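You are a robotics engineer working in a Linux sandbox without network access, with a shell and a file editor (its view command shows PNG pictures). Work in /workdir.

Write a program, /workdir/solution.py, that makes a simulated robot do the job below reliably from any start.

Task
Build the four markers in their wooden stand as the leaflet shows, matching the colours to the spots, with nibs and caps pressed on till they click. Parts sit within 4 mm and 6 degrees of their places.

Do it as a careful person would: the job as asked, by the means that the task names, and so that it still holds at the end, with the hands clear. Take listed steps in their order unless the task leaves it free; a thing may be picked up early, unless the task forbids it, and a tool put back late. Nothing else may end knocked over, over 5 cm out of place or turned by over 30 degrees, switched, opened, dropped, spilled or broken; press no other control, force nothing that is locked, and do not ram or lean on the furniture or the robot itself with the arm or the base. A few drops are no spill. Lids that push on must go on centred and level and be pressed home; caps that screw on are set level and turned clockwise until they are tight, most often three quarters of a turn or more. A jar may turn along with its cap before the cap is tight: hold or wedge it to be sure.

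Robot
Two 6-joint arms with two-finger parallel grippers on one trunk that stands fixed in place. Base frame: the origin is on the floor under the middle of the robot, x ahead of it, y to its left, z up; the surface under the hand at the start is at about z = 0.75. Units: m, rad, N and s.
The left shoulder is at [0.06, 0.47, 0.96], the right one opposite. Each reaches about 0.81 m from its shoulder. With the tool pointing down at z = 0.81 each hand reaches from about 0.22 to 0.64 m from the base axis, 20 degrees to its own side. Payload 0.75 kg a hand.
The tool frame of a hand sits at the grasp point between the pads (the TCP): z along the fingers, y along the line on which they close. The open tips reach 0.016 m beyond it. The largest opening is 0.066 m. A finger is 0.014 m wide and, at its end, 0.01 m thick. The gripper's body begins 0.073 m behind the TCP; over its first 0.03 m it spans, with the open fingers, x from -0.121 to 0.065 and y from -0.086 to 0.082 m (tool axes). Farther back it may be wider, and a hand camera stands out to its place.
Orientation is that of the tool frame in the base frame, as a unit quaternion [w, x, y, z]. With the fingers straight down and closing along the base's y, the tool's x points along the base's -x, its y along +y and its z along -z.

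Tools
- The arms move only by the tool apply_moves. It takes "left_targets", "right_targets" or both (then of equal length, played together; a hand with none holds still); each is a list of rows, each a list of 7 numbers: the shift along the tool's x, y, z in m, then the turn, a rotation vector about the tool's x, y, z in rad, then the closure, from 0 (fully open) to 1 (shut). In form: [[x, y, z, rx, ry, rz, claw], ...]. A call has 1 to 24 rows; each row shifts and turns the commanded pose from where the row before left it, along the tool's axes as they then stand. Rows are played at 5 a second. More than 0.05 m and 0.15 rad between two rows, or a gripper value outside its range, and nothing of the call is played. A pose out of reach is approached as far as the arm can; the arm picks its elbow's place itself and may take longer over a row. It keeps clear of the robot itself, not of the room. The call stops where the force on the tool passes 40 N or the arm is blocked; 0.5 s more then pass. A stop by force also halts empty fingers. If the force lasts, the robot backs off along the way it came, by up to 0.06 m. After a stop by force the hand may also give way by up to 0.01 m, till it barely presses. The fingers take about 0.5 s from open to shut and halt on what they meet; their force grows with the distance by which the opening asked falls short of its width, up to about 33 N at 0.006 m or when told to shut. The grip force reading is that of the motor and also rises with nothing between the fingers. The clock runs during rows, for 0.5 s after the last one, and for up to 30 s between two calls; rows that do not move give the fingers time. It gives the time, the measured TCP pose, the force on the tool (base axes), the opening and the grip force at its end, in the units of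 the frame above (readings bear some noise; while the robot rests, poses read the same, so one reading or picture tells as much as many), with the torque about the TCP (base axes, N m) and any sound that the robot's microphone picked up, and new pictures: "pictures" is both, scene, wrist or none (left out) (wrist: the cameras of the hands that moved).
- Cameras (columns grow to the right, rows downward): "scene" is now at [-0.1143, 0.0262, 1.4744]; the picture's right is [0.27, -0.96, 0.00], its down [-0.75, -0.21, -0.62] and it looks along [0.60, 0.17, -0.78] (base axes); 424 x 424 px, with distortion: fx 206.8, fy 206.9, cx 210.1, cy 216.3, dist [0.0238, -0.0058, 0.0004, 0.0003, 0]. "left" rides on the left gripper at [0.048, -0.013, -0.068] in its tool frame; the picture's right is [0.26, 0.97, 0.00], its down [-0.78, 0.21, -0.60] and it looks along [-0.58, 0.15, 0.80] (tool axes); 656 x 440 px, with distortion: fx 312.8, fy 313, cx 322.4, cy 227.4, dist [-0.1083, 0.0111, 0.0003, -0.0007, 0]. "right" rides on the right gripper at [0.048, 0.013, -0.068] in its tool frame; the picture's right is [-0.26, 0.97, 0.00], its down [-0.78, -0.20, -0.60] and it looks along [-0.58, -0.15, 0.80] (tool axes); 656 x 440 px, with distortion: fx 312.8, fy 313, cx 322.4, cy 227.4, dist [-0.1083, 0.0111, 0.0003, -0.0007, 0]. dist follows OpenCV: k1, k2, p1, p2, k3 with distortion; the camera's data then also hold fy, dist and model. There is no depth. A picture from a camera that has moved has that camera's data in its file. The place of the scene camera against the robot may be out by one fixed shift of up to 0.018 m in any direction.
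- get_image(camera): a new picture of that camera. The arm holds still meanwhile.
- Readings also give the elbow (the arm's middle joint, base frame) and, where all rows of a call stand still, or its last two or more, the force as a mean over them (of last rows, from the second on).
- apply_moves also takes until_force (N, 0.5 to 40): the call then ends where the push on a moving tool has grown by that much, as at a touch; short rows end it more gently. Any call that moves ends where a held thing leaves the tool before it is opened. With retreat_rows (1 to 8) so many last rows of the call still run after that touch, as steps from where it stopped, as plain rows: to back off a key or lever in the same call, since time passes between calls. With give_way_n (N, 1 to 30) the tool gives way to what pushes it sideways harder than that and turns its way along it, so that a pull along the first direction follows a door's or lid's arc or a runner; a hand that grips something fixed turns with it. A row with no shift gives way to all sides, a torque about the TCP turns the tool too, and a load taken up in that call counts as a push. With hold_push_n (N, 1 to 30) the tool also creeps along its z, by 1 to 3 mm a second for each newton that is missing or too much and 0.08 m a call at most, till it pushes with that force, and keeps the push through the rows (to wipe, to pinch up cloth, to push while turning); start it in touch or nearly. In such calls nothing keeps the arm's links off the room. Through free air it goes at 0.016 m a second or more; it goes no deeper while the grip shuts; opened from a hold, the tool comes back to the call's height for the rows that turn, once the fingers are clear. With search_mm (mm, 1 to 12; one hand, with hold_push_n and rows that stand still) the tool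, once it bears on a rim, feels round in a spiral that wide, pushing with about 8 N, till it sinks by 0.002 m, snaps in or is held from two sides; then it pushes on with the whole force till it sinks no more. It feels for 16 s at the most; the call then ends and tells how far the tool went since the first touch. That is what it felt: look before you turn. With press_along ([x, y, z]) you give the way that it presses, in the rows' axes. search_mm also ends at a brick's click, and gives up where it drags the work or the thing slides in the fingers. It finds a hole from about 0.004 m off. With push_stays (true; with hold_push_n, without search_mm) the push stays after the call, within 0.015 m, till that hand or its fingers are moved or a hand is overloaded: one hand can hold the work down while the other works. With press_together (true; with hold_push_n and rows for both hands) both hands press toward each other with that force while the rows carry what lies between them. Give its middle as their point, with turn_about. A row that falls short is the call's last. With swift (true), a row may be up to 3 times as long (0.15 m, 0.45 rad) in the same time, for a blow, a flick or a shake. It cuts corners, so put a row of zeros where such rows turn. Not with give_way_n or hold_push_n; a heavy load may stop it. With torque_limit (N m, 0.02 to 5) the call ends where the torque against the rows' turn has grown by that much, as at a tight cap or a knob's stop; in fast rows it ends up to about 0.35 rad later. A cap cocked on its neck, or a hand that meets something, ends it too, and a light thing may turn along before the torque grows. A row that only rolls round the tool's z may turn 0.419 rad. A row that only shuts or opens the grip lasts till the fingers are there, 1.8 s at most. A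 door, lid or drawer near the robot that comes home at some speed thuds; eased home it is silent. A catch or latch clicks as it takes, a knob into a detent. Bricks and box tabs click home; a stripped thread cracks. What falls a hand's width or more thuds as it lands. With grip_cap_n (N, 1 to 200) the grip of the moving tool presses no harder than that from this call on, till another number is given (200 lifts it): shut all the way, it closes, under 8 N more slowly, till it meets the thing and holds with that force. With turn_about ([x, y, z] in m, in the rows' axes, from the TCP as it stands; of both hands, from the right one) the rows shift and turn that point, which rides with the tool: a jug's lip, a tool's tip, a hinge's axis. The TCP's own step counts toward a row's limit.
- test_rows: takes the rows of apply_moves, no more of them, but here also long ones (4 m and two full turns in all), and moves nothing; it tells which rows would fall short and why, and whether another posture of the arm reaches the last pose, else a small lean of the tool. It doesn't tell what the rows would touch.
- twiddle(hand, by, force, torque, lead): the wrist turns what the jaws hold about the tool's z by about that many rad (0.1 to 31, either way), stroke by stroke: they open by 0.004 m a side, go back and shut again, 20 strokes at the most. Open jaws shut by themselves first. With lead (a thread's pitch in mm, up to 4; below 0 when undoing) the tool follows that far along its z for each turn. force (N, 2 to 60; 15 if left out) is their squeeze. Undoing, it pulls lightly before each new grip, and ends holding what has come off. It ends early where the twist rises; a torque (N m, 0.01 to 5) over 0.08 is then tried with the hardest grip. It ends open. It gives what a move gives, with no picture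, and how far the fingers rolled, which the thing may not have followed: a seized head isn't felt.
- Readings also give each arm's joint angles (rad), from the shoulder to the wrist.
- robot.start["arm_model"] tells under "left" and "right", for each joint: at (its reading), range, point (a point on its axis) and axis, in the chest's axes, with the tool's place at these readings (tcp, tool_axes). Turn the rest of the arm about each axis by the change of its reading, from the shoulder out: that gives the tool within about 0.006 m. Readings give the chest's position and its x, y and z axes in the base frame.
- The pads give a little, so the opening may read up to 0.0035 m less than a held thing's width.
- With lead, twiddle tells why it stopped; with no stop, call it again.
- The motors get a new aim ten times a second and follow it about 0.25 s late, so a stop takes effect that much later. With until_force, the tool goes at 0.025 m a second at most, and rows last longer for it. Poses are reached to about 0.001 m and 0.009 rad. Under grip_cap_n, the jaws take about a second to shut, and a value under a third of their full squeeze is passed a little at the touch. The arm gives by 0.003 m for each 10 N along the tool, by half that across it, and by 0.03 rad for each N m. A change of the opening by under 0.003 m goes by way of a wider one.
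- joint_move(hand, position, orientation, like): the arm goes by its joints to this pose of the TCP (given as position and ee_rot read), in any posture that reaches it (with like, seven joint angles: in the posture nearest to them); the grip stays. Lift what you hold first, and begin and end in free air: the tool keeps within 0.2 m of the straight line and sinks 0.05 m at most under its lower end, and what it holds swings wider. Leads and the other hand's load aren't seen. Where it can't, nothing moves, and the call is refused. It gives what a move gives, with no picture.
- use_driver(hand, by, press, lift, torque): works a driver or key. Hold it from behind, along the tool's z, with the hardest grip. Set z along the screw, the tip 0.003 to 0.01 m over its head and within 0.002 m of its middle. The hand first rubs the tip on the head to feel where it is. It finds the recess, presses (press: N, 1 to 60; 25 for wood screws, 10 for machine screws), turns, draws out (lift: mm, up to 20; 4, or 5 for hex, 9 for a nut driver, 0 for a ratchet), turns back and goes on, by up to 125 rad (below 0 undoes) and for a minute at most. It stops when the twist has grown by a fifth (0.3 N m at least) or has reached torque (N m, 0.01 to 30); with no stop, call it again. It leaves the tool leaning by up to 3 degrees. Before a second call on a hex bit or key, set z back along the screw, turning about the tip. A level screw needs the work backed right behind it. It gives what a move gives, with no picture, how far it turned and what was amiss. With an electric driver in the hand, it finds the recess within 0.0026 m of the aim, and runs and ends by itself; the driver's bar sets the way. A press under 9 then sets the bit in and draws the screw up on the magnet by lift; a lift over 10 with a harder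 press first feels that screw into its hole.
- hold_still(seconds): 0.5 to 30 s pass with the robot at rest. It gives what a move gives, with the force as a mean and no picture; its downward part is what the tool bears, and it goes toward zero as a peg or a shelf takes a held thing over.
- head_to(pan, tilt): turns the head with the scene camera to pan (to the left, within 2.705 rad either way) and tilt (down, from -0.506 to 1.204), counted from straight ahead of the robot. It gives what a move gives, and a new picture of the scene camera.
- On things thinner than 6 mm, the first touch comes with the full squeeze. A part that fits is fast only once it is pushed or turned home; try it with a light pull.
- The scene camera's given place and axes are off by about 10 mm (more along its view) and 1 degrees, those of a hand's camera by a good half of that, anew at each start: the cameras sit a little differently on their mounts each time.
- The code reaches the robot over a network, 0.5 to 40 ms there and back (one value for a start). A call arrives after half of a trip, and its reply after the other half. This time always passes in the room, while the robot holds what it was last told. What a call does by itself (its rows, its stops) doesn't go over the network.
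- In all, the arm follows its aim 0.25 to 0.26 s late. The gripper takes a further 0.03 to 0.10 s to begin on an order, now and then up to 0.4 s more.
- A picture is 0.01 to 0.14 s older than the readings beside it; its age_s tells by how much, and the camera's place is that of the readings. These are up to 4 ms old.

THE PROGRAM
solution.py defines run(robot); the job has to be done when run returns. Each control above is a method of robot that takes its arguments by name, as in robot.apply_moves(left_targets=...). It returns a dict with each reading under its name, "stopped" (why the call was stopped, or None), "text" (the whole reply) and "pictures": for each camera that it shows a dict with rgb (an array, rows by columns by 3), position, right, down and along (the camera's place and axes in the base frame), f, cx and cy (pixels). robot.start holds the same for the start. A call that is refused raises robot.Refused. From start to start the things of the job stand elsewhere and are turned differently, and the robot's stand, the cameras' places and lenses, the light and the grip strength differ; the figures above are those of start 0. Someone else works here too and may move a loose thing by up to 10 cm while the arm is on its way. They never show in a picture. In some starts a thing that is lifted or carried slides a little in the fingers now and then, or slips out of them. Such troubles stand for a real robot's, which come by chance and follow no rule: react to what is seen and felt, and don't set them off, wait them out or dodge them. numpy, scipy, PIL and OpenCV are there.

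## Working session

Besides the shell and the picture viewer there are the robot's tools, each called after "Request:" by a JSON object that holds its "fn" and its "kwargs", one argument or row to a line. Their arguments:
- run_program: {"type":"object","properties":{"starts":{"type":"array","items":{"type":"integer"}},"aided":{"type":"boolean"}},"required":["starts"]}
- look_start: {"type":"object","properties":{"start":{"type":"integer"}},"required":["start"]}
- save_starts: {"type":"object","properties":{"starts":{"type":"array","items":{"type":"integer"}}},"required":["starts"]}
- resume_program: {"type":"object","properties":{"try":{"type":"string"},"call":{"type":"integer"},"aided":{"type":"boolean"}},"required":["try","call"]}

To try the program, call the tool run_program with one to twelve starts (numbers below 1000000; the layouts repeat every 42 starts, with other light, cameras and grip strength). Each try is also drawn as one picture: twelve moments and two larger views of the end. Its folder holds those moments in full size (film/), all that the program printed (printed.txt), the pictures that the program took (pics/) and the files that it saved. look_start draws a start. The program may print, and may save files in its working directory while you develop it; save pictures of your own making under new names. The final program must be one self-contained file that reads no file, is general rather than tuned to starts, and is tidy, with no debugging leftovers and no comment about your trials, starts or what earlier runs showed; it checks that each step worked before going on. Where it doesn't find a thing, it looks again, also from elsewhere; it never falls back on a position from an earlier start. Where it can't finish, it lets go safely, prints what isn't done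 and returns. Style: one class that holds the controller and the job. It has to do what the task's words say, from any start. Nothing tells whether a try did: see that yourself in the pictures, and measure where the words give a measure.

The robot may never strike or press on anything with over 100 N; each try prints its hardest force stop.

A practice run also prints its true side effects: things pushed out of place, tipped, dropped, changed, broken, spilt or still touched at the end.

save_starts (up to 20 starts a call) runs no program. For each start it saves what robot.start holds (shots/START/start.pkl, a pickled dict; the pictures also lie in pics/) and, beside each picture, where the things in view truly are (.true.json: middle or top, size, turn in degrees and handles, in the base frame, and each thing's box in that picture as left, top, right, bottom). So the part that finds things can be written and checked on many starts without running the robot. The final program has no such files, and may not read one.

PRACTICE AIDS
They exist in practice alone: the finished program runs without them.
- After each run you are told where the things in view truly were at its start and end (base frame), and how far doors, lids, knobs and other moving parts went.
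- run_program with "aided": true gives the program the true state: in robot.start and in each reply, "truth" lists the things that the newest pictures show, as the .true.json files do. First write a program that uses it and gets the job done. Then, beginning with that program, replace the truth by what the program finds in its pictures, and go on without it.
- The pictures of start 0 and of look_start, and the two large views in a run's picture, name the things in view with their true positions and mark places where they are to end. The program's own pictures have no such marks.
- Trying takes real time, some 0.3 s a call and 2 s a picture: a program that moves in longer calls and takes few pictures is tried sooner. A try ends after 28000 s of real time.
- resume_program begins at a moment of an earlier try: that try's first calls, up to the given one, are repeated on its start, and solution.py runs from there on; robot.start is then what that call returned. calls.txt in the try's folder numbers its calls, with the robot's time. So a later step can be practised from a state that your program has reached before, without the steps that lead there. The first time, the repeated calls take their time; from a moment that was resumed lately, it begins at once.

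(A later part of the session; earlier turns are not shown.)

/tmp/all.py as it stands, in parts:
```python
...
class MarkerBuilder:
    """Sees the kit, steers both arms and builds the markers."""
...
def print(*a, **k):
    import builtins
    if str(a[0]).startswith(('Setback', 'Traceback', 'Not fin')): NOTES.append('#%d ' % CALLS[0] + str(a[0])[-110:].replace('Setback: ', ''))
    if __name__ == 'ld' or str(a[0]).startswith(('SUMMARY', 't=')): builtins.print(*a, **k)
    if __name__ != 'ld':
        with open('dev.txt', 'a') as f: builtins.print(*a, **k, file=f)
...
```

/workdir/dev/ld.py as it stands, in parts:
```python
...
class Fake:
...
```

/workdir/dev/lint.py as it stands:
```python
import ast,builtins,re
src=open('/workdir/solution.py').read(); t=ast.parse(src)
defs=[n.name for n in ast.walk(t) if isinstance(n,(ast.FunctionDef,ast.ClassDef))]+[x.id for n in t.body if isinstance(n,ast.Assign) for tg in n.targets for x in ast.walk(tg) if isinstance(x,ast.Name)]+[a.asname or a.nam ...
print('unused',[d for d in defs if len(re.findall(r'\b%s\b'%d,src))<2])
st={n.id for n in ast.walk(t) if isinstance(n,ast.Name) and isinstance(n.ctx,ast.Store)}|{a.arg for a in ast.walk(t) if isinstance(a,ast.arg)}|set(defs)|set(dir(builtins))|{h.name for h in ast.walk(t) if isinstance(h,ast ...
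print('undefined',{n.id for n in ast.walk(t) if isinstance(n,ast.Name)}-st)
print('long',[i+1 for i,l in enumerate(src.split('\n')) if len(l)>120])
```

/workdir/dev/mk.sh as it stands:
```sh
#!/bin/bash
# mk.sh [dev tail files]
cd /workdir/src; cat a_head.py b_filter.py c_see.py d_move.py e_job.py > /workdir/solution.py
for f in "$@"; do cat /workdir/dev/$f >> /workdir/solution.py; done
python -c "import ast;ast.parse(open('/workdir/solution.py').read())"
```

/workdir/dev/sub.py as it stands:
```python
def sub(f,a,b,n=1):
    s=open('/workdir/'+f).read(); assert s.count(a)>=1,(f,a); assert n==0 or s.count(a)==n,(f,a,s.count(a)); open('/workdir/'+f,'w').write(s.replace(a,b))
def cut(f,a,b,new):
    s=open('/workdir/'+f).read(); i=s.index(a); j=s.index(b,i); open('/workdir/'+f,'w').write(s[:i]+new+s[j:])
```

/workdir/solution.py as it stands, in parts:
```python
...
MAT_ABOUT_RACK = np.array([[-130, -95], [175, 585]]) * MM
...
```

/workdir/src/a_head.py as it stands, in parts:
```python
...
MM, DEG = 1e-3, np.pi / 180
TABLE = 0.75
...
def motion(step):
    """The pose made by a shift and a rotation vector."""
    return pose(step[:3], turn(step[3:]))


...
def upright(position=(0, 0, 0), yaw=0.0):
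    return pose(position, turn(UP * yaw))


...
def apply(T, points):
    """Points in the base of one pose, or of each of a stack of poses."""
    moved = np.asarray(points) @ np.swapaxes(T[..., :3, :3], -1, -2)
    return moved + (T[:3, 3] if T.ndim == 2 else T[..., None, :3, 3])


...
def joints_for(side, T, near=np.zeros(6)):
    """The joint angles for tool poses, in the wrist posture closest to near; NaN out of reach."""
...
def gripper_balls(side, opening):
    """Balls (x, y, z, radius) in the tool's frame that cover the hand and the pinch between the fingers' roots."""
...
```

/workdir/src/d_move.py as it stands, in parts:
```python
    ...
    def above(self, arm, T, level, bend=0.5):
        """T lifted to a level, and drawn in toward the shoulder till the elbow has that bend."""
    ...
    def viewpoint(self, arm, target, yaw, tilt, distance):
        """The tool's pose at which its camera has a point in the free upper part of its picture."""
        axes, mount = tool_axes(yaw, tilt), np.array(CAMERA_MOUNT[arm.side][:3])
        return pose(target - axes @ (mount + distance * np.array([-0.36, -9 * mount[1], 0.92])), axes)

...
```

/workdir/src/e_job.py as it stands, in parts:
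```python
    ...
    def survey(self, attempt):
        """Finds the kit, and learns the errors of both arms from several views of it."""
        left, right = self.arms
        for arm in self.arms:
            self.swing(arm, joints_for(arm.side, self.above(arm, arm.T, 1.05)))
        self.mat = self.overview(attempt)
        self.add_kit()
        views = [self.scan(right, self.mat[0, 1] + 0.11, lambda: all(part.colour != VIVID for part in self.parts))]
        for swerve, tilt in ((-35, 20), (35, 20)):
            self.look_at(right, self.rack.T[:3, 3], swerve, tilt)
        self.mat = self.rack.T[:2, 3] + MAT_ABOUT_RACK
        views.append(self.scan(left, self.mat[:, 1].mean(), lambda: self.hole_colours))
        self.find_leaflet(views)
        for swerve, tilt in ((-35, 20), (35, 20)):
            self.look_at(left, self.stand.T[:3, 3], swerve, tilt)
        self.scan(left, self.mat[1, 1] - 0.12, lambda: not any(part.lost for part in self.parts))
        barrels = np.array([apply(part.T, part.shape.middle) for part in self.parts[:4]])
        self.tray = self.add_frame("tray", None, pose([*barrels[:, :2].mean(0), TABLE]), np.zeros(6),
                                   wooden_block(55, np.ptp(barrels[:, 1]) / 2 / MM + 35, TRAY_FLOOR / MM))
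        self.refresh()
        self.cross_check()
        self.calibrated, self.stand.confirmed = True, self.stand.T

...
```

Request:
{"fn": "run_program", "kwargs": {
  "starts": [115748,199921,199927,199958,199949,199926,199945,199935,199922,199943],
  "aided": true
}}

```text
start 115748: the program ran to its end; ended at 57 s after 46 calls; force stops 0; side effects: none; picture: runs/066_start115748/film.png
truly, at the start (base frame, m): marker stand middle [0.57, -0.004, 0.768], turned 138.0 degrees; orange marker barrel middle [0.511, 0.211, 0.775], turned -89.0 degrees; orange ink cartridge middle [0.57, -0.205, 0.802], turned -90.0 degrees; purple marker barrel middle [0.512, 0.325, 0.775], turned -90.0 degrees; purple ink cartridge middle [0.57, -0.305, 0.802], turned -90.0 degrees; green marker barrel middle [0.512, 0.175, 0.775], turned -90.0 degrees; green ink cartridge middle [0.57, -0.155, 0.802], turned -90.0 degrees; blue marker barrel middle [0.51, 0.282, 0.775], turned -92.0 degrees; blue ink cartridge middle [0.57, -0.255, 0.802], turned -90.0 degrees; marker nib middle [0.51, -0.155, 0.797], turned -90.0 degrees; orange round cap middle [0.45, -0.305, 0.789], turned -90.0 degrees; marker nib middle [0.51, -0.205, 0.797], turned -90.0 degrees; purple round cap middle [0.45, -0.255, 0.789], turned -90.0 degrees; marker nib middle [0.51, -0.255, 0.797], turned -90.0 degrees; green round cap middle [0.45, -0.205, 0.789], turned -90.0 degrees; marker nib middle [0.51, -0.305, 0.797], turned -90.0 degrees
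truly, at the end (base frame, m): marker stand middle [0.57, -0.004, 0.768], turned 138.0 degrees; orange marker barrel middle [0.511, 0.211, 0.775], turned -89.0 degrees; orange ink cartridge middle [0.57, -0.205, 0.802], turned -90.0 degrees; purple marker barrel middle [0.512, 0.325, 0.775], turned -90.0 degrees; purple ink cartridge middle [0.57, -0.305, 0.802], turned -90.0 degrees; green marker barrel middle [0.512, 0.175, 0.775], turned -90.0 degrees; green ink cartridge middle [0.57, -0.155, 0.802], turned -90.0 degrees; blue marker barrel middle [0.51, 0.282, 0.775], turned -92.0 degrees; blue ink cartridge middle [0.57, -0.255, 0.802], turned -90.0 degrees; marker nib middle [0.51, -0.155, 0.797], turned -90.0 degrees; orange round cap middle [0.45, -0.305, 0.789], turned -90.0 degrees; marker nib middle [0.51, -0.205, 0.797], turned -90.0 degrees; purple round cap middle [0.45, -0.255, 0.789], turned -90.0 degrees; marker nib middle [0.51, -0.255, 0.797], turned -90.0 degrees; green round cap middle [0.45, -0.205, 0.789], turned -90.0 degrees; marker nib middle [0.51, -0.305, 0.797], turned -90.0 degrees
SUMMARY ['#2 forced no mat', 'pics 10 maxerr 15 n16 unseen [] leaflet [181.8 233.2]']
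t=57 calls=46 cpu=14

start 199921: the program ran to its end; ended at 66 s after 57 calls; force stops 0; side effects: none; picture: runs/066_start199921/film.png
truly, at the start (base frame, m): marker stand middle [0.362, 0.207, 0.768], turned 16.0 degrees; orange marker barrel middle [0.312, 0.425, 0.775], turned -90.0 degrees; orange ink cartridge middle [0.37, -0.005, 0.802], turned -90.0 degrees; purple marker barrel middle [0.312, 0.516, 0.775], turned -86.0 degrees; purple ink cartridge middle [0.37, -0.105, 0.802], turned -90.0 degrees; green marker barrel middle [0.312, 0.375, 0.775], turned -90.0 degrees; green ink cartridge middle [0.37, 0.045, 0.802], turned -90.0 degrees; blue marker barrel middle [0.312, 0.475, 0.775], turned -90.0 degrees; blue ink cartridge middle [0.37, -0.055, 0.802], turned -90.0 degrees; marker nib middle [0.31, 0.045, 0.797], turned -90.0 degrees; orange round cap middle [0.25, -0.105, 0.789], turned -90.0 degrees; marker nib middle [0.31, -0.005, 0.797], turned -90.0 degrees; purple round cap middle [0.25, -0.055, 0.789], turned -90.0 degrees; marker nib middle [0.31, -0.055, 0.797], turned -90.0 degrees; green round cap middle [0.25, -0.005, 0.789], turned -90.0 degrees; marker nib middle [0.31, -0.105, 0.797], turned -90.0 degrees
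truly, at the end (base frame, m): marker stand middle [0.362, 0.207, 0.768], turned 16.0 degrees; orange marker barrel middle [0.312, 0.425, 0.775], turned -90.0 degrees; orange ink cartridge middle [0.37, -0.005, 0.802], turned -90.0 degrees; purple marker barrel middle [0.312, 0.516, 0.775], turned -86.0 degrees; purple ink cartridge middle [0.37, -0.105, 0.802], turned -90.0 degrees; green marker barrel middle [0.312, 0.375, 0.775], turned -90.0 degrees; green ink cartridge middle [0.37, 0.045, 0.802], turned -90.0 degrees; blue marker barrel middle [0.312, 0.475, 0.775], turned -90.0 degrees; blue ink cartridge middle [0.37, -0.055, 0.802], turned -90.0 degrees; marker nib middle [0.31, 0.045, 0.797], turned -90.0 degrees; orange round cap middle [0.25, -0.105, 0.789], turned -90.0 degrees; marker nib middle [0.31, -0.005, 0.797], turned -90.0 degrees; purple round cap middle [0.25, -0.055, 0.789], turned -90.0 degrees; marker nib middle [0.31, -0.055, 0.797], turned -90.0 degrees; green round cap middle [0.25, -0.005, 0.789], turned -90.0 degrees; marker nib middle [0.31, -0.105, 0.797], turned -90.0 degrees
SUMMARY ['#2 forced no mat', 'pics 14 maxerr 6 n16 unseen [] leaflet [192.1 214.3]']
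t=66 calls=57 cpu=16

start 199927: the program ran to its end; ended at 62 s after 49 calls; force stops 0; side effects: none; picture: runs/066_start199927/film.png
truly, at the start (base frame, m): marker stand middle [0.343, 0.08, 0.768], turned -27.0 degrees; orange marker barrel middle [0.312, 0.275, 0.775], turned -90.0 degrees; orange ink cartridge middle [0.37, -0.155, 0.802], turned -90.0 degrees; purple marker barrel middle [0.317, 0.379, 0.775], turned -92.0 degrees; purple ink cartridge middle [0.37, -0.255, 0.802], turned -90.0 degrees; green marker barrel middle [0.31, 0.235, 0.775], turned -92.0 degrees; green ink cartridge middle [0.37, -0.105, 0.802], turned -90.0 degrees; blue marker barrel middle [0.306, 0.318, 0.775], turned -86.0 degrees; blue ink cartridge middle [0.37, -0.205, 0.802], turned -90.0 degrees; marker nib middle [0.31, -0.105, 0.797], turned -90.0 degrees; orange round cap middle [0.25, -0.255, 0.789], turned -90.0 degrees; marker nib middle [0.31, -0.155, 0.797], turned -90.0 degrees; purple round cap middle [0.25, -0.205, 0.789], turned -90.0 degrees; marker nib middle [0.31, -0.205, 0.797], turned -90.0 degrees; green round cap middle [0.25, -0.155, 0.789], turned -90.0 degrees; marker nib middle [0.31, -0.255, 0.797], turned -90.0 degrees
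truly, at the end (base frame, m): marker stand middle [0.343, 0.08, 0.768], turned -27.0 degrees; orange marker barrel middle [0.312, 0.275, 0.775], turned -90.0 degrees; orange ink cartridge middle [0.37, -0.155, 0.802], turned -90.0 degrees; purple marker barrel middle [0.317, 0.379, 0.775], turned -92.0 degrees; purple ink cartridge middle [0.37, -0.255, 0.802], turned -90.0 degrees; green marker barrel middle [0.31, 0.235, 0.775], turned -92.0 degrees; green ink cartridge middle [0.37, -0.105, 0.802], turned -90.0 degrees; blue marker barrel middle [0.306, 0.318, 0.775], turned -86.0 degrees; blue ink cartridge middle [0.37, -0.205, 0.802], turned -90.0 degrees; marker nib middle [0.31, -0.105, 0.797], turned -90.0 degrees; orange round cap middle [0.25, -0.255, 0.789], turned -90.0 degrees; marker nib middle [0.31, -0.155, 0.797], turned -90.0 degrees; purple round cap middle [0.25, -0.205, 0.789], turned -90.0 degrees; marker nib middle [0.31, -0.205, 0.797], turned -90.0 degrees; green round cap middle [0.25, -0.155, 0.789], turned -90.0 degrees; marker nib middle [0.31, -0.255, 0.797], turned -90.0 degrees
SUMMARY ['#2 forced no mat', 'pics 10 maxerr 5 n16 unseen [] leaflet [171.3 254.9]']
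t=62 calls=49 cpu=17

start 199958: the program ran to its end; ended at 61 s after 51 calls; force stops 0; side effects: none; picture: runs/066_start199958/film.png
truly, at the start (base frame, m): marker stand middle [0.57, -0.004, 0.768], turned 138.0 degrees; orange marker barrel middle [0.511, 0.211, 0.775], turned -89.0 degrees; orange ink cartridge middle [0.57, -0.205, 0.802], turned -90.0 degrees; purple marker barrel middle [0.512, 0.325, 0.775], turned -90.0 degrees; purple ink cartridge middle [0.57, -0.305, 0.802], turned -90.0 degrees; green marker barrel middle [0.512, 0.175, 0.775], turned -90.0 degrees; green ink cartridge middle [0.57, -0.155, 0.802], turned -90.0 degrees; blue marker barrel middle [0.51, 0.282, 0.775], turned -92.0 degrees; blue ink cartridge middle [0.57, -0.255, 0.802], turned -90.0 degrees; marker nib middle [0.51, -0.155, 0.797], turned -90.0 degrees; orange round cap middle [0.45, -0.305, 0.789], turned -90.0 degrees; marker nib middle [0.51, -0.205, 0.797], turned -90.0 degrees; purple round cap middle [0.45, -0.255, 0.789], turned -90.0 degrees; marker nib middle [0.51, -0.255, 0.797], turned -90.0 degrees; green round cap middle [0.45, -0.205, 0.789], turned -90.0 degrees; marker nib middle [0.51, -0.305, 0.797], turned -90.0 degrees
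truly, at the end (base frame, m): marker stand middle [0.57, -0.004, 0.768], turned 138.0 degrees; orange marker barrel middle [0.511, 0.211, 0.775], turned -89.0 degrees; orange ink cartridge middle [0.57, -0.205, 0.802], turned -90.0 degrees; purple marker barrel middle [0.512, 0.325, 0.775], turned -90.0 degrees; purple ink cartridge middle [0.57, -0.305, 0.802], turned -90.0 degrees; green marker barrel middle [0.512, 0.175, 0.775], turned -90.0 degrees; green ink cartridge middle [0.57, -0.155, 0.802], turned -90.0 degrees; blue marker barrel middle [0.51, 0.282, 0.775], turned -92.0 degrees; blue ink cartridge middle [0.57, -0.255, 0.802], turned -90.0 degrees; marker nib middle [0.51, -0.155, 0.797], turned -90.0 degrees; orange round cap middle [0.45, -0.305, 0.789], turned -90.0 degrees; marker nib middle [0.51, -0.205, 0.797], turned -90.0 degrees; purple round cap middle [0.45, -0.255, 0.789], turned -90.0 degrees; marker nib middle [0.51, -0.255, 0.797], turned -90.0 degrees; green round cap middle [0.45, -0.205, 0.789], turned -90.0 degrees; marker nib middle [0.51, -0.305, 0.797], turned -90.0 degrees
SUMMARY ['#2 forced no mat', 'pics 12 maxerr 14 n16 unseen [] leaflet [183.8 230.6]']
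t=61 calls=51 cpu=16

start 199949: the program ran to its end; ended at 55 s after 43 calls; force stops 0; side effects: none; picture: runs/066_start199949/film.png
truly, at the start (base frame, m): marker stand middle [0.356, 0.036, 0.768], turned 23.0 degrees; orange marker barrel middle [0.356, 0.226, 0.775], turned -83.0 degrees; orange ink cartridge middle [0.42, -0.205, 0.802], turned -90.0 degrees; purple marker barrel middle [0.359, 0.313, 0.775], turned -87.0 degrees; purple ink cartridge middle [0.42, -0.305, 0.802], turned -90.0 degrees; green marker barrel middle [0.362, 0.175, 0.775], turned -90.0 degrees; green ink cartridge middle [0.42, -0.155, 0.802], turned -90.0 degrees; blue marker barrel middle [0.364, 0.272, 0.775], turned -86.0 degrees; blue ink cartridge middle [0.42, -0.255, 0.802], turned -90.0 degrees; marker nib middle [0.36, -0.155, 0.797], turned -90.0 degrees; orange round cap middle [0.3, -0.305, 0.789], turned -90.0 degrees; marker nib middle [0.36, -0.205, 0.797], turned -90.0 degrees; purple round cap middle [0.3, -0.255, 0.789], turned -90.0 degrees; marker nib middle [0.36, -0.255, 0.797], turned -90.0 degrees; green round cap middle [0.3, -0.205, 0.789], turned -90.0 degrees; marker nib middle [0.36, -0.305, 0.797], turned -90.0 degrees
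truly, at the end (base frame, m): marker stand middle [0.356, 0.036, 0.768], turned 23.0 degrees; orange marker barrel middle [0.356, 0.226, 0.775], turned -83.0 degrees; orange ink cartridge middle [0.42, -0.205, 0.802], turned -90.0 degrees; purple marker barrel middle [0.359, 0.313, 0.775], turned -87.0 degrees; purple ink cartridge middle [0.42, -0.305, 0.802], turned -90.0 degrees; green marker barrel middle [0.362, 0.175, 0.775], turned -90.0 degrees; green ink cartridge middle [0.42, -0.155, 0.802], turned -90.0 degrees; blue marker barrel middle [0.364, 0.272, 0.775], turned -86.0 degrees; blue ink cartridge middle [0.42, -0.255, 0.802], turned -90.0 degrees; marker nib middle [0.36, -0.155, 0.797], turned -90.0 degrees; orange round cap middle [0.3, -0.305, 0.789], turned -90.0 degrees; marker nib middle [0.36, -0.205, 0.797], turned -90.0 degrees; purple round cap middle [0.3, -0.255, 0.789], turned -90.0 degrees; marker nib middle [0.36, -0.255, 0.797], turned -90.0 degrees; green round cap middle [0.3, -0.205, 0.789], turned -90.0 degrees; marker nib middle [0.36, -0.305, 0.797], turned -90.0 degrees
SUMMARY ['#2 forced no mat', 'pics 9 maxerr 8 n16 unseen [] leaflet [170.9 318.0]']
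t=55 calls=43 cpu=15

start 199926: the program ran to its end; ended at 53 s after 42 calls; force stops 0; side effects: none; picture: runs/066_start199926/film.png
truly, at the start (base frame, m): marker stand middle [0.561, 0.089, 0.768], turned 165.0 degrees; orange marker barrel middle [0.51, 0.328, 0.775], turned -83.0 degrees; orange ink cartridge middle [0.57, -0.105, 0.802], turned -90.0 degrees; purple marker barrel middle [0.512, 0.425, 0.775], turned -90.0 degrees; purple ink cartridge middle [0.57, -0.205, 0.802], turned -90.0 degrees; green marker barrel middle [0.512, 0.275, 0.775], turned -90.0 degrees; green ink cartridge middle [0.57, -0.055, 0.802], turned -90.0 degrees; blue marker barrel middle [0.512, 0.375, 0.775], turned -90.0 degrees; blue ink cartridge middle [0.57, -0.155, 0.802], turned -90.0 degrees; marker nib middle [0.51, -0.055, 0.797], turned -90.0 degrees; orange round cap middle [0.45, -0.205, 0.789], turned -90.0 degrees; marker nib middle [0.51, -0.105, 0.797], turned -90.0 degrees; purple round cap middle [0.45, -0.155, 0.789], turned -90.0 degrees; marker nib middle [0.51, -0.155, 0.797], turned -90.0 degrees; green round cap middle [0.45, -0.105, 0.789], turned -90.0 degrees; marker nib middle [0.51, -0.205, 0.797], turned -90.0 degrees
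truly, at the end (base frame, m): marker stand middle [0.561, 0.089, 0.768], turned 165.0 degrees; orange marker barrel middle [0.51, 0.328, 0.775], turned -83.0 degrees; orange ink cartridge middle [0.57, -0.105, 0.802], turned -90.0 degrees; purple marker barrel middle [0.512, 0.425, 0.775], turned -90.0 degrees; purple ink cartridge middle [0.57, -0.205, 0.802], turned -90.0 degrees; green marker barrel middle [0.512, 0.275, 0.775], turned -90.0 degrees; green ink cartridge middle [0.57, -0.055, 0.802], turned -90.0 degrees; blue marker barrel middle [0.512, 0.375, 0.775], turned -90.0 degrees; blue ink cartridge middle [0.57, -0.155, 0.802], turned -90.0 degrees; marker nib middle [0.51, -0.055, 0.797], turned -90.0 degrees; orange round cap middle [0.45, -0.205, 0.789], turned -90.0 degrees; marker nib middle [0.51, -0.105, 0.797], turned -90.0 degrees; purple round cap middle [0.45, -0.155, 0.789], turned -90.0 degrees; marker nib middle [0.51, -0.155, 0.797], turned -90.0 degrees; green round cap middle [0.45, -0.105, 0.789], turned -90.0 degrees; marker nib middle [0.51, -0.205, 0.797], turned -90.0 degrees
SUMMARY ['#2 forced no mat', 'pics 9 maxerr 2 n16 unseen [] leaflet [181.8 217.9]']
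t=53 calls=42 cpu=15

start 199945: the program ran to its end; ended at 69 s after 60 calls; force stops 0; side effects: none; picture: runs/066_start199945/film.png
truly, at the start (base frame, m): marker stand middle [0.348, 0.123, 0.768], turned 4.0 degrees; orange marker barrel middle [0.314, 0.318, 0.775], turned -90.0 degrees; orange ink cartridge middle [0.37, -0.105, 0.802], turned -90.0 degrees; purple marker barrel middle [0.314, 0.429, 0.775], turned -86.0 degrees; purple ink cartridge middle [0.37, -0.205, 0.802], turned -90.0 degrees; green marker barrel middle [0.309, 0.27, 0.775], turned -85.0 degrees; green ink cartridge middle [0.37, -0.055, 0.802], turned -90.0 degrees; blue marker barrel middle [0.311, 0.383, 0.775], turned -92.0 degrees; blue ink cartridge middle [0.37, -0.155, 0.802], turned -90.0 degrees; marker nib middle [0.31, -0.055, 0.797], turned -90.0 degrees; orange round cap middle [0.25, -0.205, 0.789], turned -90.0 degrees; marker nib middle [0.31, -0.105, 0.797], turned -90.0 degrees; purple round cap middle [0.25, -0.155, 0.789], turned -90.0 degrees; marker nib middle [0.31, -0.155, 0.797], turned -90.0 degrees; green round cap middle [0.25, -0.105, 0.789], turned -90.0 degrees; marker nib middle [0.31, -0.205, 0.797], turned -90.0 degrees
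truly, at the end (base frame, m): marker stand middle [0.348, 0.123, 0.768], turned 4.0 degrees; orange marker barrel middle [0.314, 0.318, 0.775], turned -90.0 degrees; orange ink cartridge middle [0.37, -0.105, 0.802], turned -90.0 degrees; purple marker barrel middle [0.314, 0.429, 0.775], turned -86.0 degrees; purple ink cartridge middle [0.37, -0.205, 0.802], turned -90.0 degrees; green marker barrel middle [0.309, 0.27, 0.775], turned -85.0 degrees; green ink cartridge middle [0.37, -0.055, 0.802], turned -90.0 degrees; blue marker barrel middle [0.311, 0.383, 0.775], turned -92.0 degrees; blue ink cartridge middle [0.37, -0.155, 0.802], turned -90.0 degrees; marker nib middle [0.31, -0.055, 0.797], turned -90.0 degrees; orange round cap middle [0.25, -0.205, 0.789], turned -90.0 degrees; marker nib middle [0.31, -0.105, 0.797], turned -90.0 degrees; purple round cap middle [0.25, -0.155, 0.789], turned -90.0 degrees; marker nib middle [0.31, -0.155, 0.797], turned -90.0 degrees; green round cap middle [0.25, -0.105, 0.789], turned -90.0 degrees; marker nib middle [0.31, -0.205, 0.797], turned -90.0 degrees
SUMMARY ['#2 forced no mat', 'pics 14 maxerr 14 n16 unseen [] leaflet [171.1 297.6]']
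t=69 calls=60 cpu=17

start 199935: the program ran to its end; ended at 53 s after 44 calls; force stops 0; side effects: none; picture: runs/066_start199935/film.png
truly, at the start (base frame, m): marker stand middle [0.288, 0.229, 0.768], turned -104.0 degrees; orange marker barrel middle [0.362, 0.425, 0.775], turned -90.0 degrees; orange ink cartridge middle [0.42, -0.005, 0.802], turned -90.0 degrees; purple marker barrel middle [0.364, 0.516, 0.775], turned -84.0 degrees; purple ink cartridge middle [0.42, -0.105, 0.802], turned -90.0 degrees; green marker barrel middle [0.357, 0.383, 0.775], turned -94.0 degrees; green ink cartridge middle [0.42, 0.045, 0.802], turned -90.0 degrees; blue marker barrel middle [0.362, 0.475, 0.775], turned -90.0 degrees; blue ink cartridge middle [0.42, -0.055, 0.802], turned -90.0 degrees; marker nib middle [0.36, 0.045, 0.797], turned -90.0 degrees; orange round cap middle [0.3, -0.105, 0.789], turned -90.0 degrees; marker nib middle [0.36, -0.005, 0.797], turned -90.0 degrees; purple round cap middle [0.3, -0.055, 0.789], turned -90.0 degrees; marker nib middle [0.36, -0.055, 0.797], turned -90.0 degrees; green round cap middle [0.3, -0.005, 0.789], turned -90.0 degrees; marker nib middle [0.36, -0.105, 0.797], turned -90.0 degrees
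truly, at the end (base frame, m): marker stand middle [0.288, 0.229, 0.768], turned -104.0 degrees; orange marker barrel middle [0.362, 0.425, 0.775], turned -90.0 degrees; orange ink cartridge middle [0.42, -0.005, 0.802], turned -90.0 degrees; purple marker barrel middle [0.364, 0.516, 0.775], turned -84.0 degrees; purple ink cartridge middle [0.42, -0.105, 0.802], turned -90.0 degrees; green marker barrel middle [0.357, 0.383, 0.775], turned -94.0 degrees; green ink cartridge middle [0.42, 0.045, 0.802], turned -90.0 degrees; blue marker barrel middle [0.362, 0.475, 0.775], turned -90.0 degrees; blue ink cartridge middle [0.42, -0.055, 0.802], turned -90.0 degrees; marker nib middle [0.36, 0.045, 0.797], turned -90.0 degrees; orange round cap middle [0.3, -0.105, 0.789], turned -90.0 degrees; marker nib middle [0.36, -0.005, 0.797], turned -90.0 degrees; purple round cap middle [0.3, -0.055, 0.789], turned -90.0 degrees; marker nib middle [0.36, -0.055, 0.797], turned -90.0 degrees; green round cap middle [0.3, -0.005, 0.789], turned -90.0 degrees; marker nib middle [0.36, -0.105, 0.797], turned -90.0 degrees
SUMMARY ['#2 forced no mat', 'pics 9 maxerr 3 n16 unseen [] leaflet [127.6 208.3]']
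t=53 calls=44 cpu=12

start 199922: the program ran to its end; ended at 58 s after 47 calls; force stops 0; side effects: none; picture: runs/066_start199922/film.png
truly, at the start (base frame, m): marker stand middle [0.5, 0.106, 0.768], turned 166.0 degrees; orange marker barrel middle [0.462, 0.375, 0.775], turned -90.0 degrees; orange ink cartridge middle [0.52, -0.055, 0.802], turned -90.0 degrees; purple marker barrel middle [0.462, 0.475, 0.775], turned -90.0 degrees; purple ink cartridge middle [0.52, -0.155, 0.802], turned -90.0 degrees; green marker barrel middle [0.466, 0.329, 0.775], turned -87.0 degrees; green ink cartridge middle [0.52, -0.005, 0.802], turned -90.0 degrees; blue marker barrel middle [0.462, 0.411, 0.775], turned -89.0 degrees; blue ink cartridge middle [0.52, -0.105, 0.802], turned -90.0 degrees; marker nib middle [0.46, -0.005, 0.797], turned -90.0 degrees; orange round cap middle [0.4, -0.155, 0.789], turned -90.0 degrees; marker nib middle [0.46, -0.055, 0.797], turned -90.0 degrees; purple round cap middle [0.4, -0.105, 0.789], turned -90.0 degrees; marker nib middle [0.46, -0.105, 0.797], turned -90.0 degrees; green round cap middle [0.4, -0.055, 0.789], turned -90.0 degrees; marker nib middle [0.46, -0.155, 0.797], turned -90.0 degrees
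truly, at the end (base frame, m): marker stand middle [0.5, 0.106, 0.768], turned 166.0 degrees; orange marker barrel middle [0.462, 0.375, 0.775], turned -90.0 degrees; orange ink cartridge middle [0.52, -0.055, 0.802], turned -90.0 degrees; purple marker barrel middle [0.462, 0.475, 0.775], turned -90.0 degrees; purple ink cartridge middle [0.52, -0.155, 0.802], turned -90.0 degrees; green marker barrel middle [0.466, 0.329, 0.775], turned -87.0 degrees; green ink cartridge middle [0.52, -0.005, 0.802], turned -90.0 degrees; blue marker barrel middle [0.462, 0.411, 0.775], turned -89.0 degrees; blue ink cartridge middle [0.52, -0.105, 0.802], turned -90.0 degrees; marker nib middle [0.46, -0.005, 0.797], turned -90.0 degrees; orange round cap middle [0.4, -0.155, 0.789], turned -90.0 degrees; marker nib middle [0.46, -0.055, 0.797], turned -90.0 degrees; purple round cap middle [0.4, -0.105, 0.789], turned -90.0 degrees; marker nib middle [0.46, -0.105, 0.797], turned -90.0 degrees; green round cap middle [0.4, -0.055, 0.789], turned -90.0 degrees; marker nib middle [0.46, -0.155, 0.797], turned -90.0 degrees
SUMMARY ['#2 forced no mat', 'pics 11 maxerr 10 n16 unseen [] leaflet [182.2 239.0]']
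t=58 calls=47 cpu=16

start 199943: the program ran to its end; ended at 55 s after 44 calls; force stops 0; side effects: none; picture: runs/066_start199943/film.png
truly, at the start (base frame, m): marker stand middle [0.47, 0.004, 0.768], turned 55.0 degrees; orange marker barrel middle [0.414, 0.213, 0.775], turned -86.0 degrees; orange ink cartridge middle [0.47, -0.205, 0.802], turned -90.0 degrees; purple marker barrel middle [0.407, 0.315, 0.775], turned -96.0 degrees; purple ink cartridge middle [0.47, -0.305, 0.802], turned -90.0 degrees; green marker barrel middle [0.412, 0.175, 0.775], turned -90.0 degrees; green ink cartridge middle [0.47, -0.155, 0.802], turned -90.0 degrees; blue marker barrel middle [0.412, 0.275, 0.775], turned -90.0 degrees; blue ink cartridge middle [0.47, -0.255, 0.802], turned -90.0 degrees; marker nib middle [0.41, -0.155, 0.797], turned -90.0 degrees; orange round cap middle [0.35, -0.305, 0.789], turned -90.0 degrees; marker nib middle [0.41, -0.205, 0.797], turned -90.0 degrees; purple round cap middle [0.35, -0.255, 0.789], turned -90.0 degrees; marker nib middle [0.41, -0.255, 0.797], turned -90.0 degrees; green round cap middle [0.35, -0.205, 0.789], turned -90.0 degrees; marker nib middle [0.41, -0.305, 0.797], turned -90.0 degrees
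truly, at the end (base frame, m): marker stand middle [0.47, 0.004, 0.768], turned 55.0 degrees; orange marker barrel middle [0.414, 0.213, 0.775], turned -86.0 degrees; orange ink cartridge middle [0.47, -0.205, 0.802], turned -90.0 degrees; purple marker barrel middle [0.407, 0.315, 0.775], turned -96.0 degrees; purple ink cartridge middle [0.47, -0.305, 0.802], turned -90.0 degrees; green marker barrel middle [0.412, 0.175, 0.775], turned -90.0 degrees; green ink cartridge middle [0.47, -0.155, 0.802], turned -90.0 degrees; blue marker barrel middle [0.412, 0.275, 0.775], turned -90.0 degrees; blue ink cartridge middle [0.47, -0.255, 0.802], turned -90.0 degrees; marker nib middle [0.41, -0.155, 0.797], turned -90.0 degrees; orange round cap middle [0.35, -0.305, 0.789], turned -90.0 degrees; marker nib middle [0.41, -0.205, 0.797], turned -90.0 degrees; purple round cap middle [0.35, -0.255, 0.789], turned -90.0 degrees; marker nib middle [0.41, -0.255, 0.797], turned -90.0 degrees; green round cap middle [0.35, -0.205, 0.789], turned -90.0 degrees; marker nib middle [0.41, -0.305, 0.797], turned -90.0 degrees
SUMMARY ['#2 forced no mat', 'pics 9 maxerr 9 n16 unseen [] leaflet [187.3 283.2]']
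t=55 calls=44 cpu=14
```

```bash
cd /workdir/dev; grep -n "def viewpoint" -A16 ../src/d_move.py; grep -n "def above" -A14 ../src/d_move.py; grep -n "def travel" -A40 ../src/d_move.py; cat > /tmp/c.py <<'E'
import sys; sys.path.insert(0,'/workdir/dev')
from ld import *
run='066_start199921'
F=Fake(run); B=MarkerBuilder(F)
right=B.arms[1]
leaf=upright([0.47,0.1,TABLE])@motion([0,0,0,0,0.53,0])
for shift,d in (((-2, 0), 36), ((-8, 0), 33), ((4, 0), 33), ((-2, 5), 29), ((6, 6), 33), ((-2, 14), 34)):
    place=np.array([0.425,-0.14])+np.array(shift)/100
    for more in np.arange(0,41,5)*DEG:
        T=B.viewpoint(right,np.r_[place,TABLE],0,more,d/100)
        if joints_for('right',T)[2]>0.5: break
    T=B.above(right,T,0)
    b=gripper_balls('right',0.066); p=apply(inv(leaf)@T,b[:,:3])
    gap=np.hypot(np.maximum(-p[:,0],0),np.maximum(p[:,2]-0.312,0))-b[:,3]
    print(shift,d,round(more/DEG),T[:3,3]*100,'gap mm %.0f'%(gap.min()*1000))
E
python /tmp/c.py; grep -h look ../runs/066_start199921/dev.txt | cut -c1-120
```

```text
348:    def viewpoint(self, arm, target, yaw, tilt, distance):
349-        """The tool's pose at which its camera has a point in the free upper part of its picture."""
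350-        axes, mount = tool_axes(yaw, tilt), np.array(CAMERA_MOUNT[arm.side][:3])
351-        return pose(target - axes @ (mount + distance * np.array([-0.36, -9 * mount[1], 0.92])), axes)
352-
353-    def side_view(self, holder, target, low):
354-        """A pose from which the other hand sees a point while the holder comes down to low.
355-
356-        Each failure with the held part leads to another one.
357-        """
358-        arm = self.other(holder)
359-        ways = np.array(list(product(np.arange(-120, 121, 10) * DEG, (25 * DEG, 40 * DEG), (0.22, 0.26, 0.3, 0.36))))
360-        poses = np.array([self.viewpoint(arm, target, *way) for way in ways])
361-        across = abs(np.sin(ways[:, 0] - np.arctan2(low[1, 2], low[0, 2])))
362-        merits = self.merit(arm, poses, FULL_OPENING, 0) + across - 4 * ways[:, 2] + 0.5 * ways[:, 1]
363-        merits[self.clearance(self.hand_balls(arm), poses) < 30 * MM] = -np.inf
364-        descent = np.linspace(holder.q, joints_for(holder.side, low, holder.q), 3)
98:    def above(self, arm, T, level, bend=0.5):
99-        """T lifted to a level, and drawn in toward the shoulder till the elbow has that bend."""
100-        T = raised(T, max(level - T[2, 3], 0))
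101-        for _ in range(40):
102-            if joints_for(arm.side, T)[2] > bend:
103-                break
104-            inward = (SHOULDER[arm.side] - T[:3, 3] + HAND * T[:3, 2]) * [1, 1, 0]
105-            T = pose(inward * 5 * MM / norm(inward)) @ T
106-        return T
107-
108-    def free_way(self, arm, goal):
109-        """The lowest way to goal that leads over everything and past the other arm, or None."""
110-        low, other = joints_for(arm.side, goal), self.other(arm)
111-        berth = min(ARM_BERTH, self.arms_gap(arm, [arm.q], other.q) - 3 * MM)
112-        for level in np.arange(0.88, 1.2, 0.03):
124:    def travel(self, arm, goal):
125-        """Lifts the tool, swings it over by the joints, and lowers it to goal."""
126-        way = self.free_way(arm, goal)
127-        if way is None:
128-            raise Setback(f"the {arm.side} arm has no free way")
129-        if norm(step_between(arm.T, way.start)[:3]) > 4 * MM:
130-            self.drive(arm, way.start, 25 * MM)
131-        for q in route(arm.q, self.reading_for(arm, way.end, way.joints)):
132-            self.swing(arm, q)
133-        if norm(step_between(way.end, goal)[:3]) > 4 * MM:
134-            self.drive(arm, goal, 20 * MM)
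135-
136-    def other(self, arm):
137-        return self.arms[arm is self.arms[0]]
138-
139-    def park(self, arm):
140-        """Takes an arm out of the way to its own side, and the other arm too if that bars its way."""
141-        if arm.T[1, 3] / PARKED[arm.side][1, 3] < 0.9:
142-            if self.free_way(arm, PARKED[arm.side]) is None:
143-                self.travel(self.other(arm), PARKED[self.other(arm).side])
144-            self.travel(arm, PARKED[arm.side])
145-
146-    def rise(self, arm, level, pace=10 * MM):
147-        if arm.T[2, 3] < level - 2 * MM:
148-            self.drive(arm, self.above(arm, arm.T, level, LEAST_BEND), pace)
149-
150-    # ------------------------------------------------------------------------------------ planning
151-
152-    def hand_balls(self, arm):
153-        """Balls in the tool's frame that cover a hand and what it holds."""
154-        balls = gripper_balls(arm.side, round(arm.opening or arm.width, 3))
155-        if arm.held:
156-            part = part_balls(arm.held.kind)
157-            balls = np.vstack([balls, np.c_[apply(arm.held.base, part[:, :3]), part[:, 3]]])
158-        return balls
159-
160-    def arm_balls(self, arm, q):
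161-        """Balls in the base frame that cover a whole arm at the joint angles q."""
162-        links, hand = chain(arm.side, q), self.hand_balls(arm)
163-        limbs = np.vstack([np.linspace(links.points[k], links.points[k + 2], 7) for k in (0, 2)])
164-        return np.r_[np.c_[limbs, np.full(len(limbs), 55 * MM)], np.c_[apply(links.T, hand[:, :3]), hand[:, 3]]]
(-2, 0) 36 0 [32.3 -11.2 101.3] gap mm 210
(-8, 0) 33 0 [27.4 -11.5 98.5] gap mm 238
(4, 0) 33 0 [39.4 -11.5 98.5] gap mm 135
(-2, 5) 29 0 [34.8 -7.0 94.9] gap mm 156
(6, 6) 33 0 [41.4 -5.5 98.5] gap mm 118
(-2, 14) 34 5 [30.9 2.6 98.7] gap mm 222
 #8 look r jump[0.0 0.0 0.0] R? S? n0 miss []  
 #11 look r jump[0.0 0.0 0.0] R? S? n0 miss []  
 #14 look r jump[0.0 0.0 0.0] R? S? n0 miss []  
 #17 look r jump[0.0 0.0 0.0] R? S? n0 miss []  
 #20 look r jump[0.0 0.0 0.0] R? S? n0 miss []  
 #23 look r jump[13.6 2.8 -2.3] RY S? n11 miss []  
 #26 look r jump[-0.0 -0.5 -0.5] RY S? n12 miss []  
 #31 look r jump[-0.2 -1.2 0.1] RY S? n12 miss []  
 #36 look l jump[-2.6 -1.7 0.3] RY SY n9 miss []  stan e[3.6 0.1 -0.0] z0 t0
 #40 look l jump[-0.9 -1.6 0.8] R? SY n4 miss []  stan e[2.9 -0.3 -0.0] z0 t0
 #45 look l jump[0.7 -0.1 -0.5] RY SY n7 miss []  stan e[3.9 -0.6 -0.1] z0 t0
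 #48 look l jump[0.2 -0.7 0.8] R? SY n0 miss []  stan e[3.6 -0.5 -0.1] z0 t0
 #51 look l jump[1.1 0.6 -0.2] RY SY n12 miss []  stan e[3.8 0.1 -0.1] z0 t0
 #57 look r jump[0.5 -0.2 1.3] RY SY n4 miss []  stan e[4.2 0.8 -0.1] z0 t0
```

```bash
cd /workdir; python - <<'E'
import sys; sys.path.insert(0,'/workdir/dev')
from sub import *
sub('src/e_job.py','''        self.mat = self.rack.T[:2, 3] + MAT_ABOUT_RACK
''','''        # The rack is taped to the mat, so from now on it tells best where the mat lies.
        self.mat = self.rack.T[:2, 3] + MAT_ABOUT_RACK
''')
E
cd dev; ./mk.sh; python lint.py; diff solution_062.py ../solution.py; cp ../solution.py solution_067.py; python -c "
print([ (s,s%42) for s in [210337,211891,213446,215003,216558,218113,219668,221223,222778,224333,225888]])"
```

```text
unused ['run', '__init__', 'ORANGE', 'PURPLE', 'GREEN', 'BLUE']
undefined set()
long []
102a103
> SHARED_REACH = np.array([[0.25, -0.25], [0.6, 0.25]])
264a266
> MAT_ABOUT_RACK = np.array([[-130, -95], [175, 585]]) * MM
1436,1437c1438,1447
<     def survey(self, head):
<         """Finds the kit, and learns the errors of both arms from several views of it.
---
>     def overview(self, attempt):
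>         """Where to look for the kit: on its mat as the head sees it or, every other time, wherever both arms reach."""
>         if attempt % 2:
>             return SHARED_REACH
>         reply = self.robot.start
>         if attempt:
>             for arm in self.arms:
>                 self.park(arm)
>             reply = self.robot.head_to(pan=0.15, tilt=1.1 - 0.15 * attempt)
>         return self.find_mat(reply["pictures"]["scene"])
1439,1440c1449,1450
<         The first overview is the picture of the start, or a new one if the head's pan and tilt are given.
<         """
---
>     def survey(self, attempt):
>         """Finds the kit, and learns the errors of both arms from several views of it."""
1444,1449c1454
<         overview = self.robot.start
<         if head:
<             self.park(left)
<             self.park(right)
<             overview = self.robot.head_to(pan=head[0], tilt=head[1])
<         self.mat = self.find_mat(overview["pictures"]["scene"])
---
>         self.mat = self.overview(attempt)
1453a1459,1460
>         # The rack is taped to the mat, so from now on it tells best where the mat lies.
>         self.mat = self.rack.T[:2, 3] + MAT_ABOUT_RACK
1733c1740
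<         for head in (None, (0.15, 0.9), (0.4, 0.8), (-0.1, 1.0)):
---
>         for attempt in range(6):
1735c1742
<                 return self.survey(head)
---
>                 return self.survey(attempt)
[(210337, 1), (211891, 1), (213446, 2), (215003, 5), (216558, 6), (218113, 7), (219668, 8), (221223, 9), (222778, 10), (224333, 11), (225888, 12)]
```

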